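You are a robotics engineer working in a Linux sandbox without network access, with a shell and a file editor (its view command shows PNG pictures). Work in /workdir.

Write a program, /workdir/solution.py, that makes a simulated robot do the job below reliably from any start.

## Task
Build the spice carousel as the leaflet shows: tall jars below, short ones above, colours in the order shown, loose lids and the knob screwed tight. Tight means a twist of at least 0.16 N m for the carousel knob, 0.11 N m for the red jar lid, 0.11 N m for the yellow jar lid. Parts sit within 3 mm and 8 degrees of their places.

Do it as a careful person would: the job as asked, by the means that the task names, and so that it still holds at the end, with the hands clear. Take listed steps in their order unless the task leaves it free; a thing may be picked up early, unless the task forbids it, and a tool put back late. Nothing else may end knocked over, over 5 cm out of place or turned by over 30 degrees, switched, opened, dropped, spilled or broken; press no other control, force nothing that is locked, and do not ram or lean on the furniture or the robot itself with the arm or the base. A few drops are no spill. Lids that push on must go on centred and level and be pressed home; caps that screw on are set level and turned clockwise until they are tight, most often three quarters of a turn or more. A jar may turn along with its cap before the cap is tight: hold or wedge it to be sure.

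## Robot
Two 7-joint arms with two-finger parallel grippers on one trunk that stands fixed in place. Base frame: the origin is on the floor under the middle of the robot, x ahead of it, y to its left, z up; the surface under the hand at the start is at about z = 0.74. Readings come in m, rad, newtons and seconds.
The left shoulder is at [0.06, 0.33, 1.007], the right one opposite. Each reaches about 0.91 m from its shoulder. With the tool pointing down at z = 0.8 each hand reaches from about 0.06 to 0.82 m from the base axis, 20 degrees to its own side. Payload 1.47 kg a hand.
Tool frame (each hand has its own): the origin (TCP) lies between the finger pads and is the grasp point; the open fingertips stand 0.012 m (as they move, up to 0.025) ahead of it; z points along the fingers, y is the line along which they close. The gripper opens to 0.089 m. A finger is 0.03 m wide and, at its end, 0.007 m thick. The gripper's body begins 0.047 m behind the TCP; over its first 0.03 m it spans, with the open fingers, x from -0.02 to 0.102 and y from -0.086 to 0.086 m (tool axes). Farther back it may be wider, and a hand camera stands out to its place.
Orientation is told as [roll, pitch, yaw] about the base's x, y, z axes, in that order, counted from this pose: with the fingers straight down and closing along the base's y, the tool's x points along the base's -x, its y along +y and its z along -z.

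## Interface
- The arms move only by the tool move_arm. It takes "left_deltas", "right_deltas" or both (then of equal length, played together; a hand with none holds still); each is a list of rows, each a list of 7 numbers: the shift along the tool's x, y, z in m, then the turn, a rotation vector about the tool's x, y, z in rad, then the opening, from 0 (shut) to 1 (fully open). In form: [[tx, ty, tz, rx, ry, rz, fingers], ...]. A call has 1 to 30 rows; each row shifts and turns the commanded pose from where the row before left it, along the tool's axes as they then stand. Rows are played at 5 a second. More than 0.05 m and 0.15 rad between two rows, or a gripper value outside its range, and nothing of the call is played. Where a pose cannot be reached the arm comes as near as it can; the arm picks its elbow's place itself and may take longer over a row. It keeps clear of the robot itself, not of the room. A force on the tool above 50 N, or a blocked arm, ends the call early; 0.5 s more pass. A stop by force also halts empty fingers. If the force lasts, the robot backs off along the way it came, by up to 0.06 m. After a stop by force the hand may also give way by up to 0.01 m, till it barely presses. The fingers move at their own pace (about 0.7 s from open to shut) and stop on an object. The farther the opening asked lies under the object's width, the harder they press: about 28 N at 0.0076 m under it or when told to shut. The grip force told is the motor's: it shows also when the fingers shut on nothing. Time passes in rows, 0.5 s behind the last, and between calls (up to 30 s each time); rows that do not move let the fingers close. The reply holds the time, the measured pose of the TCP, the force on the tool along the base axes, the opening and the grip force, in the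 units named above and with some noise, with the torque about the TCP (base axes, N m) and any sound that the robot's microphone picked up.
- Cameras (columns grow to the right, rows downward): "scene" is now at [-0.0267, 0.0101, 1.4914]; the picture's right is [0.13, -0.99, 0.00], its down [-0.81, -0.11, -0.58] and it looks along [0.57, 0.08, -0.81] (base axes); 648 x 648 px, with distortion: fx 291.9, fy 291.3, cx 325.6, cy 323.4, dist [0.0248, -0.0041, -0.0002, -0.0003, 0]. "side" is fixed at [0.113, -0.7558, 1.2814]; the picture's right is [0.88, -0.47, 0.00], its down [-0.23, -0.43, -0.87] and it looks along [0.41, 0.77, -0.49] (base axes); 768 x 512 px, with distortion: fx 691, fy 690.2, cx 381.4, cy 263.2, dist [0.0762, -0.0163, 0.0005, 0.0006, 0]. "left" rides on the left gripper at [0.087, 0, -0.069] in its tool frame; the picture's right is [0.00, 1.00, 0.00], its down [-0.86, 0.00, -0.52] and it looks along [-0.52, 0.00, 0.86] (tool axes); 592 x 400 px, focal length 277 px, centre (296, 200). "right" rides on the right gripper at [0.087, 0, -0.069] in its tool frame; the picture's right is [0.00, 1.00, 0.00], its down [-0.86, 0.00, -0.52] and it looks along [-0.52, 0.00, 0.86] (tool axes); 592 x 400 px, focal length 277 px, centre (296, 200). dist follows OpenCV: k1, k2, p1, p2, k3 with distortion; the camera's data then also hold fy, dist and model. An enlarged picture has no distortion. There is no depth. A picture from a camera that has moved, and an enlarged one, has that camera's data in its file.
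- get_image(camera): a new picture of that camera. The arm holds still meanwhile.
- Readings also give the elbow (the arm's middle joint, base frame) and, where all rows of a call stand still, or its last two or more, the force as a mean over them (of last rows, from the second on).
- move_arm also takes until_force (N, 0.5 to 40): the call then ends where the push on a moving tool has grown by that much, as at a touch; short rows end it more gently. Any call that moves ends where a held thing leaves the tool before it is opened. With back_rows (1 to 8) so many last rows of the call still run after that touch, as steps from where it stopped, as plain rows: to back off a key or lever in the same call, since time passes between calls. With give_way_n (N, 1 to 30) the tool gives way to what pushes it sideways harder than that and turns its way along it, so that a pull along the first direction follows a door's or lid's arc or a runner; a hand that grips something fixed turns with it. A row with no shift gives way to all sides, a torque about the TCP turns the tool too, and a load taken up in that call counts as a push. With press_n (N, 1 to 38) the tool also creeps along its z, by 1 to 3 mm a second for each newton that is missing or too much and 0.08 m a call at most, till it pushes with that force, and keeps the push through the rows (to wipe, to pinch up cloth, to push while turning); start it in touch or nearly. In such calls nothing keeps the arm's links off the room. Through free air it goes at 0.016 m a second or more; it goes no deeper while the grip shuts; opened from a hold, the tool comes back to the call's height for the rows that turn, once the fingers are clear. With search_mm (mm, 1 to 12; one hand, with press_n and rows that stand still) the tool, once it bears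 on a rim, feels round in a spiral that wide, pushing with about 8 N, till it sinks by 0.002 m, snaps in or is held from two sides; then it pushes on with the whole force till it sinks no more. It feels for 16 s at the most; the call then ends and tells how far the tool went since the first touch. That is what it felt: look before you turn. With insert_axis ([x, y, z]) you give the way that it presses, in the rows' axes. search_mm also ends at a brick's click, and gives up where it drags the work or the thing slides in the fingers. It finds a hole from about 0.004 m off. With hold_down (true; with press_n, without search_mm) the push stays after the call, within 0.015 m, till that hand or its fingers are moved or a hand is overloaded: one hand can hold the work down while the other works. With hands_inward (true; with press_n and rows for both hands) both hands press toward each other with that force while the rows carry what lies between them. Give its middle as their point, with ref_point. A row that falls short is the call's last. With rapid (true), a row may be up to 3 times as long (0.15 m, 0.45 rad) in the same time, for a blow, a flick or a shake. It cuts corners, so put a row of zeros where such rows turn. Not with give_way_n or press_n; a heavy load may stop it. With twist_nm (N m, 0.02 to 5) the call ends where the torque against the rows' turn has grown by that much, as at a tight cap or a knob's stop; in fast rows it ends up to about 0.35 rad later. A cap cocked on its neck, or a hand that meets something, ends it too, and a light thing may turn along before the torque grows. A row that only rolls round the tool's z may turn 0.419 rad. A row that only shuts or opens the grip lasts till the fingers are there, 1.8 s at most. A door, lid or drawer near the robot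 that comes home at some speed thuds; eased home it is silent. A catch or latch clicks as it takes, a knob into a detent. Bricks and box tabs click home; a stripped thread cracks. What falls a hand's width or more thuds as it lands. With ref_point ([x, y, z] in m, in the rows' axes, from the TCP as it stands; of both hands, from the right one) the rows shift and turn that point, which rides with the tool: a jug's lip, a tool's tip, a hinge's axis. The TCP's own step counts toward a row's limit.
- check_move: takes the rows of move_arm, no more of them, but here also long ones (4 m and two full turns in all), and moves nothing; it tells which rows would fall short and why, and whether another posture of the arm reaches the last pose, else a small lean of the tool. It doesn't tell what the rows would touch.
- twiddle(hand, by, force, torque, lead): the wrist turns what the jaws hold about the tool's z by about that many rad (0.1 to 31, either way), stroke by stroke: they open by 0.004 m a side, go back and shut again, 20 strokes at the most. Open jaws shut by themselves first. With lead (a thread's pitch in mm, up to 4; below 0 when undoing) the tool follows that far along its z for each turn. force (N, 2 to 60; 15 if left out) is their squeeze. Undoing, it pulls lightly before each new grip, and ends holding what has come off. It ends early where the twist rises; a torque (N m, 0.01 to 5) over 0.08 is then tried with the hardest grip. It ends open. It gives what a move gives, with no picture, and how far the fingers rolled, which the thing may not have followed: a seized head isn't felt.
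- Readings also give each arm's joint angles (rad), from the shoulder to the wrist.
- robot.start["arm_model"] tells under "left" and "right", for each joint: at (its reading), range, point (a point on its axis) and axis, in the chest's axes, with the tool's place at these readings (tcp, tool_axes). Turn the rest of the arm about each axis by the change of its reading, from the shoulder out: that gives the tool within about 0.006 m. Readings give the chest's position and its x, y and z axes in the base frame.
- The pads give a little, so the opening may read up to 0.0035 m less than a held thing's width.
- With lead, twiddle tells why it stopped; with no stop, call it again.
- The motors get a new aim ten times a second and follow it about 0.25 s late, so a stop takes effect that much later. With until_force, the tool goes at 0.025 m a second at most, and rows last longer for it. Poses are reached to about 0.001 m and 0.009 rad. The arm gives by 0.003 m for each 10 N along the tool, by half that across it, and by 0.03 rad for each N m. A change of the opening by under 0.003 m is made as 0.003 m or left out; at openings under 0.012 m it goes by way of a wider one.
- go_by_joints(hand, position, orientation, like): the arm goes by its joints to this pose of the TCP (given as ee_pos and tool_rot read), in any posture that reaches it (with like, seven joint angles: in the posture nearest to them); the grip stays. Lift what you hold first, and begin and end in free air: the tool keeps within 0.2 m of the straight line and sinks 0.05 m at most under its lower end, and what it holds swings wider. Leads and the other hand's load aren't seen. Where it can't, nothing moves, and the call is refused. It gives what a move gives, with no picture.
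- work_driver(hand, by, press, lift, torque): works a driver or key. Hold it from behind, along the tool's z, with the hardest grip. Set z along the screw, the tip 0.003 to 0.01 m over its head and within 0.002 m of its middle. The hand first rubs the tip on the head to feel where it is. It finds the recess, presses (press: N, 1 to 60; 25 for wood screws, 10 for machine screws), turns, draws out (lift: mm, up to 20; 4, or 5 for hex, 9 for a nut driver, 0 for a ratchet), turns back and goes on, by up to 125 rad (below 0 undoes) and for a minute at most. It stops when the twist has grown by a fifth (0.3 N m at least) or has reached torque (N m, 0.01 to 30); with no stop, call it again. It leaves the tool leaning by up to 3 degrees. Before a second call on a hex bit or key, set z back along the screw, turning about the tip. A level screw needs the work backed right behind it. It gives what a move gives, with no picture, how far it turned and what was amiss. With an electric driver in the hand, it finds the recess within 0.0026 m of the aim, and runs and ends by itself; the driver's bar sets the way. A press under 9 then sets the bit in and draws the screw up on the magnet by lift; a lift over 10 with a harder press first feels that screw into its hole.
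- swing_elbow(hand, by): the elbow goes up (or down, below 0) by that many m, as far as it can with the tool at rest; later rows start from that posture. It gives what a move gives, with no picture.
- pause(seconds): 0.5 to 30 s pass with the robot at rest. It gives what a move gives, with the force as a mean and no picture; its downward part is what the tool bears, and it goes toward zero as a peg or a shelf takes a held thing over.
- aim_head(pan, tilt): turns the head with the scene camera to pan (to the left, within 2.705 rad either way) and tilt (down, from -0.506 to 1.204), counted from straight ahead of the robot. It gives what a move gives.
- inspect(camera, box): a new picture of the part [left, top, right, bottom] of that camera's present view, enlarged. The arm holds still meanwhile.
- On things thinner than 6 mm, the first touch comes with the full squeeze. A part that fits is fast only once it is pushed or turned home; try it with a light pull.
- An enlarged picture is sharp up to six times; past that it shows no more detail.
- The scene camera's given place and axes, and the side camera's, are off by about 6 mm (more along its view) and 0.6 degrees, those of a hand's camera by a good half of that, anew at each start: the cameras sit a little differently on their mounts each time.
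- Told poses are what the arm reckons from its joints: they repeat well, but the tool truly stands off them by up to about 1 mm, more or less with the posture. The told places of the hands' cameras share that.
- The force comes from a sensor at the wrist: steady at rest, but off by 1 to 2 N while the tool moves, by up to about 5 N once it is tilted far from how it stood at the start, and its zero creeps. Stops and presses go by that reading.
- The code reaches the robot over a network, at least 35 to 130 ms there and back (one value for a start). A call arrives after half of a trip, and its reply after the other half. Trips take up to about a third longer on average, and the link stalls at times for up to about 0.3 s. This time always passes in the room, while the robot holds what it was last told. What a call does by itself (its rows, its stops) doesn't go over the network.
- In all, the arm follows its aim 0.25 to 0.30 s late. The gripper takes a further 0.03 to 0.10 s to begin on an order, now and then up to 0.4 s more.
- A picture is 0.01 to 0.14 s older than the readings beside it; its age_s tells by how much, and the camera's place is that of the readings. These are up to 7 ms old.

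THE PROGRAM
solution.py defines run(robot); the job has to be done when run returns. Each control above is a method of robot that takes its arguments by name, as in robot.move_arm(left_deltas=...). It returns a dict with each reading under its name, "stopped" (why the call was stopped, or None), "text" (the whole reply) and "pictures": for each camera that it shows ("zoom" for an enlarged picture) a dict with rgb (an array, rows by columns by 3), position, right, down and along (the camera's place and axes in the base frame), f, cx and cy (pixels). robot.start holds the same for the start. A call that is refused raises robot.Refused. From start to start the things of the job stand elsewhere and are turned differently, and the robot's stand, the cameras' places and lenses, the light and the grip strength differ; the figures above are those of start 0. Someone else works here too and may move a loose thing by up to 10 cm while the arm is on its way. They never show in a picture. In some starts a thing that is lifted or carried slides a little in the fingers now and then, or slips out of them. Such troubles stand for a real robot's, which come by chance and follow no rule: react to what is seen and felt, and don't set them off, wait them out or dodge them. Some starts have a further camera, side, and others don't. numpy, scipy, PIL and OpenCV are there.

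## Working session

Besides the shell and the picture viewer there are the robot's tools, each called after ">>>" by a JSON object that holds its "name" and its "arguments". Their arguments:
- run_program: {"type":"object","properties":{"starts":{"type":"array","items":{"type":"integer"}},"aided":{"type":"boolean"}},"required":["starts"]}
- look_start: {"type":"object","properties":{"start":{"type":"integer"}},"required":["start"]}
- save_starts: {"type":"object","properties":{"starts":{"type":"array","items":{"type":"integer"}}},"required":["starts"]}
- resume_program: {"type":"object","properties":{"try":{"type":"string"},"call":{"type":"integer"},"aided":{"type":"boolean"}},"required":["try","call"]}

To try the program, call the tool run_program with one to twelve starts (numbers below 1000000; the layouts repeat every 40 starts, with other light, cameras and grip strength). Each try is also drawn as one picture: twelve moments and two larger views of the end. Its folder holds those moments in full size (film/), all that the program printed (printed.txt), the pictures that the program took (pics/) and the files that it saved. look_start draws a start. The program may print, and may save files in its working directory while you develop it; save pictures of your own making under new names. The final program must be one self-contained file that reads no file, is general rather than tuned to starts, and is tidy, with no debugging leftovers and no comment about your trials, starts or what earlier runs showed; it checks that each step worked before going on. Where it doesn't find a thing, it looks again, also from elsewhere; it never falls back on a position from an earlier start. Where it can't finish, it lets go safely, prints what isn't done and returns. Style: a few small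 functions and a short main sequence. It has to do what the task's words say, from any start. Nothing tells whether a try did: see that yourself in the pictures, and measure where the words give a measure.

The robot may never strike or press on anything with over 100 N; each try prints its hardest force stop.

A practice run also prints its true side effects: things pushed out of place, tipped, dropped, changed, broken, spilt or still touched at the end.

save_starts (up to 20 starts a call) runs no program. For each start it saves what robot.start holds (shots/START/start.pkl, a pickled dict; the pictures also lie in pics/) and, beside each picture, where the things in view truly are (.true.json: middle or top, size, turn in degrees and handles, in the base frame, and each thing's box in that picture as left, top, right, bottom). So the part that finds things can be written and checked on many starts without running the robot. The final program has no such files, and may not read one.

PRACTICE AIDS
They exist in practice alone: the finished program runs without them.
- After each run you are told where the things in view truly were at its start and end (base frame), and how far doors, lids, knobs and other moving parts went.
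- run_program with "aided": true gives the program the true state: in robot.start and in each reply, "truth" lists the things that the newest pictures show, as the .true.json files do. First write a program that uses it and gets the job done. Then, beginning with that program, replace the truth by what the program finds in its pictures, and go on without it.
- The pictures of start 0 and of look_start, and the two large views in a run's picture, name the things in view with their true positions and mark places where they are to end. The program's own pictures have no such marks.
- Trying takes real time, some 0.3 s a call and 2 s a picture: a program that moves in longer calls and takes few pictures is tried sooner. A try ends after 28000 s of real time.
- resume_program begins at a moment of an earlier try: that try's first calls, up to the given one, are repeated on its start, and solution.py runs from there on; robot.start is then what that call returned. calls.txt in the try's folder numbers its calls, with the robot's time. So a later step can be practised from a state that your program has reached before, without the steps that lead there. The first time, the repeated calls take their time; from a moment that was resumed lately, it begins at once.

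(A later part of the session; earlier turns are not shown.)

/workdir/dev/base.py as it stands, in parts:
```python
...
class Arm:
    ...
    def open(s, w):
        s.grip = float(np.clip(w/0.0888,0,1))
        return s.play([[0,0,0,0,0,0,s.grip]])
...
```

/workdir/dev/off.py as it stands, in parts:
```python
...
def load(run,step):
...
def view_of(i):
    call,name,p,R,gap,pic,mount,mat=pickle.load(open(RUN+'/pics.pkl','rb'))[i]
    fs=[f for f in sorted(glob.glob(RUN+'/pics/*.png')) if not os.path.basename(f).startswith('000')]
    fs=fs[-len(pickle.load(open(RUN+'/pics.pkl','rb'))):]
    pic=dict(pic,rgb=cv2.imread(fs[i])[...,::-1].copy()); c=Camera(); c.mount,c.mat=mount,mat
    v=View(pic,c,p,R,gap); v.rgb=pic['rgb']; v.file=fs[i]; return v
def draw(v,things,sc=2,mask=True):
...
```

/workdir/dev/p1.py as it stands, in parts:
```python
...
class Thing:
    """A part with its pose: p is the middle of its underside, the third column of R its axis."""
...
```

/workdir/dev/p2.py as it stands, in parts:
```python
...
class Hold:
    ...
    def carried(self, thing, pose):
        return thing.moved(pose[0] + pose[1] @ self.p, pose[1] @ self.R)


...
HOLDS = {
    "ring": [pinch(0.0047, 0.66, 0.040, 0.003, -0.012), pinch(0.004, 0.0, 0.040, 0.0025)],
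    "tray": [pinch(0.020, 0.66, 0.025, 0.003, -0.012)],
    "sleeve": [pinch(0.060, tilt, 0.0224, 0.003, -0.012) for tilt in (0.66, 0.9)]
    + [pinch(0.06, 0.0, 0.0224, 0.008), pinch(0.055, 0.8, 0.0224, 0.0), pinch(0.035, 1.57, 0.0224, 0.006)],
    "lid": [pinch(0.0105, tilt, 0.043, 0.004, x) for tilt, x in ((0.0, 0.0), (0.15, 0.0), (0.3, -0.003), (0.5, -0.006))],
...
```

```bash
cd /workdir/dev; cut -c1-150 ../runs/032_start0/printed.txt | head -175
```

```text
== 2 tall jars call 77 clock 126.8 real 23
[77/-1] costs red 0.00 yellow 0.00 green 0.00 blue 0.02 black 0.02 white 0.07
[78/-1] take yellow open tall jar [0.5656 0.2254 0.787 ] left hold 0 head -0.26 -0.21 cost 0.0 0.0
[80/0]    confirm yellow open tall jar 1.06 [ 0.1194 -0.1978  0.0011] 0.0 None
[86/1]    in hand 1.15 [-0.0097  0.405   0.546 ] [-0.0013  0.0002 -0.0005] 0.042
[86/1]    refit wood tray 0.88 [ 0.0792 -0.0233 -0.1845] [0.6236 0.0881 0.7713] [-0.0023  0.0081] 1.408
[91/1]    lowered False [-0.1926  0.0405  0.1956] [1.1 0.  2.5]
[95/2]    refit yellow open tall jar 0.94 [-0.5849 -0.2037 -0.5239] [0.5782 0.1247 0.7753] [-0.0205  0.0196] 0.048
[95/2] costs red 0.09 green 0.05 blue 0.03 black 0.03 white 0.06
[97/2] take black tall jar [0.3731 0.2999 0.788 ] right hold 0 head 1.05 1.15 cost 0.0 0.03
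[99/3]    confirm black tall jar 1.03 [ 0.9614 -0.3004 -0.0004] 0.0 black
[107/4]    in hand 0.98 [ 0.2068  0.2128 -0.1749] [-0.0053 -0.0011 -0.0019] 0.0423
[107/4]    refit wood tray 0.98 [ 0.5673 -0.596   0.86  ] [0.6242 0.0875 0.7721] [-0.0388  0.0342] 1.417
[112/4]    lowered False [-0.3844 -0.5683 -1.3717] [ 0.2  0.2 -0.7]
[116/5]    refit black tall jar 0.93 [-0.1  1.6  0.7] [0.6691 0.053  0.7809] [-0.0078  0.0086] 0.102
[116/5] costs red 0.17 green 0.12 blue 0.09 white 0.12
[118/5] take blue tall jar [0.4287 0.4832 0.788 ] left hold 0 head 0.52 0.11 cost 0.0 0.09
[120/6]    confirm blue tall jar 1.0 [ 0.6377 -0.5723 -0.0007] 0.0 blue
[131/7]    in hand 0.87 [-1.4621 -0.6967 -1.463 ] [ 0.0083 -0.032   0.0029] 0.0428
[131/7]    refit wood tray 0.87 [-0.291   0.4253  0.1651] [0.6239 0.0879 0.7723] [-0.0201  0.0248] 1.417
[136/7]    lowered False [ 0.3263  0.2761 -1.3807] [ 0.4 -0.5 -0.5]
[140/8]    refit blue tall jar 1.14 [-0.3344  0.3736 -1.3406] [0.6146 0.0311 0.7772] [-0.0001  0.0008] -0.285
[140/8] costs red 0.13 green 0.09 white 0.09
[141/8] take white tall jar [0.3617 0.399  0.788 ] left hold 0 head 0.26 -1.46 cost 0.0 0.09
[143/9]    confirm white tall jar 0.97 [ 0.3424 -0.352  -0.0004] 0.0 white
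[152/10]    in hand 1.05 [-0.2779  0.6118  0.7244] [-0.0057 -0.0014 -0.0021] 0.042
[152/10]    refit wood tray 1.04 [-0.2837 -0.0217 -0.1395] [0.6236 0.0879 0.7721] [-0.0079  0.0085] 1.413
[154/10]    lowered False [ 0.1083  0.4387 -0.1734] [0.7 0.4 2.7]
[158/11]    refit white tall jar 1.07 [ 0.5358 -0.7791 -0.6071] [0.6783 0.1079 0.7768] [-0.0039  0.0111] -1.717
[158/11] costs red 0.10 green 0.05
[159/11] take green tall jar [0.5761 0.486  0.788 ] left hold 0 head 0.26 0.37 cost 0.0 0.05
[161/12]    confirm green tall jar 1.05 [ 0.2774 -0.5085  0.0001] 0.0 green
[170/13]    in hand 1.18 [ 0.3498 -0.2089 -0.0765] [0.0011 0.0052 0.0004] 0.042
[170/13]    refit wood tray 0.85 [0.8043 0.3414 0.347 ] [0.6244 0.0882 0.7725] [-0.0042  0.0025] 1.424
[175/13]    lowered False [-0.3001  0.3291 -0.6723] [-0.1 -0.4  0.4]
[179/14]    refit green tall jar 1.17 [ 0.0544  0.6947 -0.421 ] [0.5705 0.0676 0.7769] [-0.006  -0.0101] 0.1
[179/14] costs red 0.09
[180/14] take red open tall jar [0.4489 0.333  0.787 ] left hold 0 head -0.0 -1.72 cost 0.0 0.09
[183/15]    confirm red open tall jar 1.1 [ 0.4541 -0.3452  0.0014] 0.0 None
[194/16]    in hand 1.16 [ 0.2621 -0.2229  0.1653] [0.0043 0.0004 0.0016] 0.0417
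[194/16]    refit wood tray 1.05 [-0.5593 -0.5043  0.0614] [0.6239 0.0877 0.7725] [-0.0055  0.0113] 1.407
[196/16]    lowered False [ 0.1217  0.2058 -0.5274] [-0.1 -0.8  2.7]
[200/17]    refit red open tall jar 1.21 [ 0.5093 -1.196   0.0693] [0.6338 0.1438 0.777 ] [0.0007 0.018 ] -1.72
== 3 yellow lid call 200 clock 309.7 real 132
[203/17] crew 1.16 right turn 0.42 hold 0 sweep 1.05
[204/17] turn 0.417 by yellow open tall jar left 2
[207/18]    refit wood tray 0.98 [-0.1898 -0.0004  0.4526] [0.6237 0.0877 0.773 ] [0.0012 0.0149] 1.411
[207/18]    refit yellow open tall jar 0.92 [-0.0531 -0.6247 -0.4427] [0.5781 0.1236 0.7765] [0.005  0.0301] 1.411
[220/19]    refit wood tray 0.98 [-0.4879 -0.0937  0.3177] [0.6232 0.0876 0.7733] [0.0001 0.0077] 1.832
[222/19] take yellow lid [0.3844 0.0148 0.753 ] right hold 0 head 0.79 0.51 cost 0.0 0
[224/20]    confirm yellow lid 1.07 [ 0.3821 -0.2095 -0.    ] 0.0 yellow
[234/21]    in hand 0.97 [-0.7547  0.2278  0.3444] [-0.0171 -0.0147  0.0001] 0.0428
[234/21]    refit wood tray 1.0 [ 0.2883 -0.3105 -0.8386] [0.6235 0.0873 0.7725] [-0.0048 -0.0027] 1.825
[234/21]    refit yellow open tall jar 1.04 [0.894  0.6616 0.3641] [0.5682 0.1024 0.7766] [-0.0119  0.0009] 1.825
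[237/21]    lowered False [0.0957 0.6547 1.4712] [-1.2  0.   3.9]
[243/22]    steady sees 0.82 [-2.6  1.8  0.5] [-0.0078  0.0001]
[248/22]    steadied 0.042 [ 0.  -0.8  0.5] [0.5519 0.108  0.8197]
[253/22]    stroke 0.0 False 0.01 [ 0.1  1.1 -0.3] 0.0428 0.8805
[260/22]    stroke 1.04 False 0.01 [ 0.3  0.4 -0.2] 0.0423 0.8808
[267/22]    stroke 2.1 False 0.02 [ 0.6  1.1 -0.4] 0.0428 0.8801
[274/22]    stroke 3.15 False 0.01 [-0.1  0.4 -0.2] 0.0428 0.8787
[281/22]    stroke 4.19 True -0.14 [0.3 1.2 0.1] 0.0423 0.879
[282/22]      step 0.14 -0.412
[283/22]      step 0.13 -0.437
[284/22]      step 0.17 -0.46
[285/22]      step 0.15 -0.489
[286/22]      step 0.16 -0.51
[287/22]      step 0.17 -0.538
[288/22]      step 0.2 -0.559
[289/22]      step 0.2 -0.583
[290/22]      step 0.2 -0.612
[291/22]      step 0.19 -0.638
[297/22]    stroke 5.34 True -0.12 [0.2 0.  1.6] 0.0428 0.8784
[298/22]      step 0.19 0.474
[299/22]      step 0.189 0.451
[300/22]      step 0.38 0.428
[301/22] tight after 5.43
[309/23]    refit wood tray 0.91 [0.6256 0.2937 1.4892] [0.6241 0.0876 0.774 ] [-0.0112  0.0057] 1.84
[309/23]    refit yellow tall jar 1.04 [0.8 1.6 0.3] [0.5694 0.1035 0.7779] [-0.0313 -0.0102] 1.841
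== 4 tall red jar's lid call 309 clock 489.5 real 283
[312/23] crew 1.38 right turn 1.31 hold 0 sweep 1.05
[313/23] turn 1.313 by red open tall jar left 2
[316/24]    refit wood tray 0.91 [-0.8505 -0.2067 -1.1674] [0.6233 0.0874 0.7728] [0.0004 0.0088] 1.838
[316/24]    refit red open tall jar 1.14 [ 0.8786  1.175  -0.8261] [0.6098 0.1437 0.7765] [-0.002  0.001] 1.838
[328/25]    refit wood tray 0.97 [ 0.0368 -0.2382  0.0986] [0.6233 0.0872 0.7729] [-0.0099 -0.0003] -3.136
[330/25] take red lid [0.3693 0.1438 0.753 ] right hold 0 head 1.05 0.54 cost 0.0 0
[332/26]    confirm red lid 1.13 [ 0.3 -1.4 -2.3] 0.05 red
[343/27]    in hand 0.96 [-0.0856 -0.1602 -1.3615] [ 0.0261 -0.0008  0.0002] 0.0431
[343/27]    refit wood tray 0.95 [-0.0456 -0.4338  0.0593] [0.6233 0.0867 0.773 ] [-0.0084  0.0007] -3.128
[343/27]    refit red open tall jar 1.07 [ 1.6 -1.1 -0. ] [0.567  0.0867 0.7767] [-0.0263  0.0038] -3.128
[348/27]    lowered False [ 0.44    0.5428 -0.271 ] [0.3 0.3 2.6]
[354/28]    steady sees 0.83 [-4.2  1.7 -0.5] [-0.0031  0.003 ]
[359/28]    steadied 0.0417 [-0.1 -0.1 -0.2] [0.549  0.0913 0.8194]
[366/28]    stroke 0.0 False -0.001 [0.8 0.5 0.1] 0.0423 0.8793
[371/28]    stroke 1.04 False -0.011 [ 1.2 -0.1 -0.2] 0.0428 0.8786
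[378/28]    stroke 2.09 False -0.001 [ 3.1  0.9 -0.2] 0.0428 0.8783
[384/28]    stroke 3.14 False -0.003 [ 1.8  1.9 -0.1] 0.0423 0.8779
[391/28]    stroke 4.19 False 0.078 [3.2 0.3 0.3] 0.0428 0.8772
[398/28]    stroke 5.24 True -0.15 [ 1.2 -0.2  0.7] 0.0428 0.8771
[399/28]      step 0.13 0.409
[400/28]      step 0.16 0.382
[401/28]      step 0.17 0.357
[402/28]      step 0.18 0.336
[403/28]      step 0.18 0.308
[404/28]      step 0.17 0.287
[405/28]      step 0.18 0.261
[406/28]      step 0.19 0.233
[407/28]      step 0.2 0.207
[408/28]      step 0.27 0.188
[409/28] tight after 5.59
[417/29]    refit wood tray 0.94 [0.6823 0.5621 0.6258] [0.6239 0.0873 0.7736] [-0.0129  0.0059] -3.118
[417/29]    refit red tall jar 0.99 [ 0.8753 -0.4376  0.1026] [0.5686 0.0863 0.7772] [-0.0356  0.0213] -3.119
== 5 sleeve call 417 clock 673.4 real 407
[419/29] take white sleeve [ 0.4889 -0.171   0.781 ] left hold 1 head -0.79 -0.52 cost 0.0 0.0
[422/30]    confirm white sleeve 1.14 [ 0.2599  0.9531 -0.0001] 0.0 wood
[432/31]    in hand 1.18 [-0.4052  0.5576 -0.5511] [-0.0041 -0.014  -0.0052] 0.0224
[432/31]    refit wood tray 0.89 [ 0.1025  0.1133 -0.0831] [0.624  0.0874 0.7735] [-0.0159 -0.0015] -3.123
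[437/31]    lowered False [ 0.2748  0.2282 -0.1989] [-1.3  3.   3. ]
[441/32]    refit white sleeve 1.2 [-0.9332  0.9194  0.3367] [0.6228 0.0883 0.8023] [-0.0016 -0.0027] 0.398
== 6 upper tray call 441 clock 716.5 real 424
[443/32] take wood tray [ 0.6362 -0.1268  0.761 ] right hold 0 head 0.28 0.52 cost 0.0 0.0
[445/33]    confirm wood tray 1.14 [ 0.3387 -0.1841 -0.0006] 0.0 None
[455/34]    in hand 0.79 [0.6827 0.1706 0.8438] [ 0.0027 -0.0009  0.0021] 0.0232
[455/34]    refit wood tray 0.57 [-0.822  -1.1554 -0.049 ] [0.6232 0.0862 0.7735] [-0.0016 -0.0011] -3.125
[457/34]    lowered False [ 0.154   0.1914 -0.0988] [0.1 2.9 1.7]
[461/35]    refit wood tray 0.77 [ 0.7706  0.8384 -0.5184] [0.624  0.0871 0.8715] [0.0032 0.0018] 0.212
== 7 short jars call 461 clock 747.9 real 437
[461/35] costs red 0.00 yellow 0.00 green 0.00 blue 0.00 black 0.00 white 0.00
[462/35] take red open short jar [ 0.5784 -0.2899  0.772 ] right hold 0 head 0.0 0.47 cost 0.0 0.0
[464/36]    confirm red open short jar 0.82 [ -2.2   0.4 -10. ] 0.04 None
[476/37]    in hand 0.92 [ 3.4  0.5 -4.5] [-0.0164  0.0099 -0.006 ] 0.0417
[476/37]    refit wood tray 0.94 [-0.3755  0.0651 -0.1071] [0.6236 0.0871 0.8714] [-0.005   0.0009] -0.892
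[481/37]    lowered False [-0.3 -0.2 -2.2] [ 0.2  0.6 -0.2]
[485/38]    refit red open short jar 0.93 [ 0.9326 -0.1647 -0.24  ] [0.6609 0.0418 0.8764] [-0.0058 -0.01  ] 2.447
[485/38] costs yellow 0.01 green 0.00 blue 0.00 black 0.00 white 0.00
[487/38] take blue short jar [ 0.4873 -0.2691  0.773 ] left hold 0 head -1.05 -0.37 cost 0.0 0.0
[489/39]    confirm blue short jar 1.03 [-0.3707  0.6245 -0.0006] 0.0 blue
[498/40]    in hand 1.08 [ 0.8894  0.2886 -0.1229] [-0.0033  0.0095 -0.0012] 0.0423
[498/40]    refit wood tray 1.11 [-0.3866  1.2842  0.8472] [0.6232 0.0884 0.8722] [ 0.0217 -0.0201] -0.903
[503/40]    lowered False [-0.3915 -0.306  -1.4117] [ 0.9  0.7 -0.6]
[507/41]    refit blue short jar 1.15 [ 0.0002 -0.9681 -1.4008] [0.5874 0.1329 0.8775] [-0.0016  0.0006] 0.552
[507/41] costs yellow 0.02 green 0.06 black 0.06 white 0.01
[508/41] take white short jar [ 0.392  -0.3215  0.773 ] left hold 0 head -1.05 -0.64 cost 0.0 0.01
[510/42]    confirm white short jar 1.03 [-0.2731  0.6772 -0.0008] 0.0 white
[519/43]    in hand 1.09 [-1.3 -1.1 -1.9] [ 0.0147 -0.0744  0.0053] 0.0423
[519/43]    refit wood tray 0.78 [-0.1757 -0.3631 -0.3454] [0.623  0.088  0.8719] [ 0.0129 -0.0283] -0.885
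[524/43]    lowered False [-0.3219 -0.1514 -0.4013] [0.4 0.2 2.1]
[528/44]    refit white short jar 1.03 [ 0.4899 -0.1672  0.6458] [0.6031 0.0335 0.8762] [-0.0105 -0.0209] 0.408
[528/44] costs yellow 0.03 green 0.07 black 0.07
[529/44] take yellow short jar [ 0.3871 -0.2435  0.773 ] left hold 0 head -1.05 -1.15 cost 0.0 0.03
[531/45]    confirm yellow short jar 1.07 [-0.4124  0.3631 -0.0009] 0.0 yellow
[538/46]    in hand 1.08 [ 0.0974  0.1861 -0.0701] [-0.0021  0.0027 -0.0008] 0.0423
[538/46]    refit wood tray 1.03 [0.0847 0.7672 0.7118] [0.6231 0.0888 0.8726] [-0.0013 -0.0363] -0.898
[543/46]    lowered False [-0.1419 -0.2514 -0.9267] [ 0.7  0.5 -0.5]
[547/47]    refit yellow short jar 0.99 [ 0.1302 -0.9374 -0.1859] [0.6806 0.0963 0.8778] [-0.0044  0.0129] -2.196
[547/47] costs green 0.08 black 0.08
[548/47] take green short jar [ 0.495  -0.0337  0.773 ] left hold 0 head -0.79 0.15 cost 0.0 0.08
[550/48]    confirm green short jar 1.01 [ 0.0237  0.2053 -0.0006] 0.0 green
[561/49]    in hand 1.02 [ 0.5248  0.18   -1.59  ] [ 0.0053 -0.0288  0.002 ] 0.042
[561/49]    refit wood tray 1.0 [-0.1075 -0.6101 -0.861 ] [0.623  0.0882 0.8717] [0.0009 0.0057] -0.892
[563/49]    lowered False [-0.1763  0.0844 -0.019 ] [1.1 0.9 1.7]
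[567/50]    refit green short jar 1.2 [0.527  0.1298 0.3989] [0.6444 0.1425 0.8768] [-0.0082 -0.001 ] 0.804
[567/50] costs black 0.02
[569/50] take black short jar [ 0.4166 -0.155   0.773 ] right hold 0 head 0.52 0.16 cost 0.0 0.02
[571/51]    confirm black short jar 1.11 [ 0.353   0.3027 -0.0007] 0.0 black
[579/52]    in hand 1.09 [0.2176 0.064  0.4555] [ 0.      0.0037 -0.    ] 0.0428
[579/52]    refit wood tray 0.84 [ 0.2871 -0.0838 -1.1928] [0.6233 0.0881 0.8705] [0.0023 0.0015] -0.884
[584/52]    lowered False [-0.2113  0.5704  0.9918] [-0.8 -0.1  3.3]
[588/53]    refit black short jar 1.08 [ 0.0912 -0.1266  0.1263] [0.5662 0.0786 0.8758] [-0.0069  0.0198] -0.234
== 8 short red jar's lid call 588 clock 938.6 real 511
[591/53] crew 1.16 left turn -1.48 hold 0 sweep 1.05
[592/53] turn -0.741 by red open short jar left 2
[594/54]    refit wood tray 0.94 [0.1 0.3 1.6] [0.6234 0.0884 0.8721] [-0.0074  0.006 ] -0.89
[594/54]    refit red open short jar 1.13 [ 0.3106 -0.198   0.3301] [0.6611 0.043  0.8778] [-0.0263 -0.0111] -0.89
[607/55]    refit wood tray 0.99 [-0.4675 -0.4464 -0.3859] [0.623  0.088  0.8718] [-0.011   0.0111] -1.635
```

View /workdir/runs/032_start0/film.png

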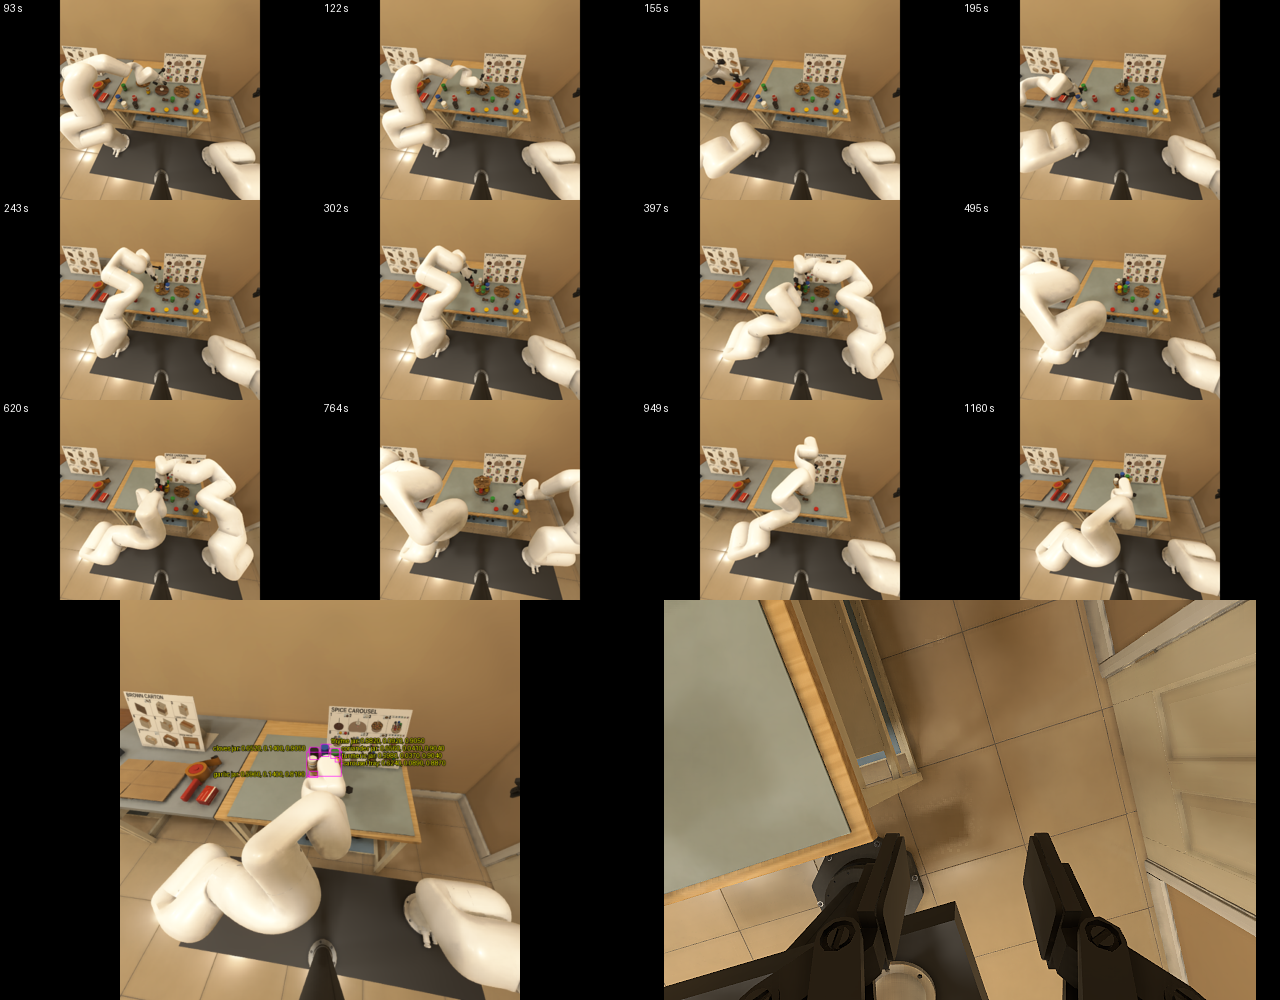

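```bash
cd /workdir/dev; sed -n '78,97p;237,285p' ../runs/032_start0/calls.txt | cut -c1-130; cat > x.py <<'E'
exec(open('off.py').read()); load('032',5)
ims=[draw(view_of(i),[tall[0]],1) for i in (28,)]
load('032',8); ims+=[draw(view_of(36),[],1,False)]
load('032',9); ims+=[draw(view_of(60),[short[0]],1), draw(view_of(66),[knob],1)]
cv2.imwrite('a.png',np.vstack([np.hstack(ims[:2]),np.hstack(ims[2:])]))
E
python3 x.py
```

```text
78 128.3 s check_move
79 130.3 s move_arm
80 130.3 s get_image
81 131.6 s move_arm
82 133.8 s move_arm
83 135.1 s move_arm
84 136.3 s move_arm
85 137.7 s move_arm
86 137.8 s get_image
87 139.6 s move_arm
88 140.8 s move_arm
89 141.9 s move_arm
90 143.1 s move_arm
91 144.9 s move_arm
92 146.3 s move_arm
93 147.7 s move_arm
94 149.4 s move_arm
95 149.5 s get_image
96 154.9 s move_arm
97 154.9 s check_move
237 364.7 s move_arm
238 368.5 s move_arm
239 369.8 s move_arm
240 376.4 s move_arm
241 378.8 s move_arm
242 380.2 s move_arm
243 380.2 s get_image
244 381.5 s move_arm
245 382.6 s move_arm
246 383.8 s move_arm
247 386.0 s move_arm
248 387.4 s move_arm
249 388.6 s move_arm
250 391.1 s move_arm
251 392.3 s move_arm
252 393.7 s move_arm
253 397.5 s move_arm
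254 398.9 s move_arm
255 401.5 s move_arm
256 402.6 s move_arm
257 403.8 s move_arm
258 405.0 s move_arm
259 406.4 s move_arm
260 410.2 s move_arm
261 411.5 s move_arm
262 414.1 s move_arm
263 415.3 s move_arm
264 416.5 s move_arm
265 417.7 s move_arm
266 419.0 s move_arm
267 422.8 s move_arm
268 424.2 s move_arm
269 426.8 s move_arm
270 428.0 s move_arm
271 429.1 s move_arm
272 430.3 s move_arm
273 431.7 s move_arm
274 435.5 s move_arm
275 436.9 s move_arm
276 439.4 s move_arm
277 440.6 s move_arm
278 441.8 s move_arm
279 443.0 s move_arm
280 444.4 s move_arm
281 447.7 s move_arm
282 448.9 s move_arm
283 450.1 s move_arm
284 451.2 s move_arm
285 452.4 s move_arm
```

View /workdir/dev/a.png

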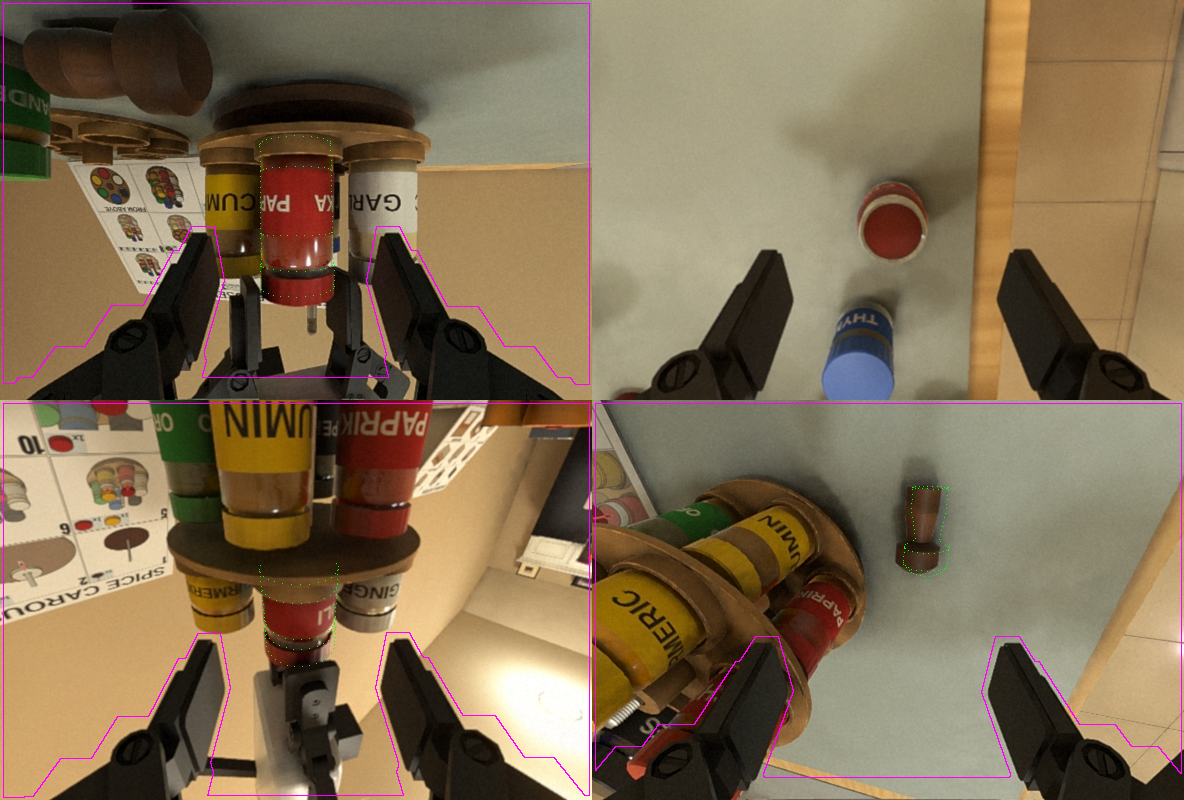

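```bash
cd /workdir/dev; cat > x.py <<'E'
exec(open('off.py').read()); load('032',2)
ims=[]
for i,k in ((7,'tall'),(43,'short'),(49,'short'),(13,'tall'),(37,'open short'),(59,'lid')):
    v=view_of(i); H=HOLDS[k][0]; t=H.carried(Thing(k,'red'),(v.tool_p,v.tool_R))
    ims.append(draw(v,[t],3,False)[450:1200,630:1140])
cv2.imwrite('a.png',np.vstack([np.hstack(ims[:3]),np.hstack(ims[3:])]))
E
python3 x.py
```

```text
(no output)
```

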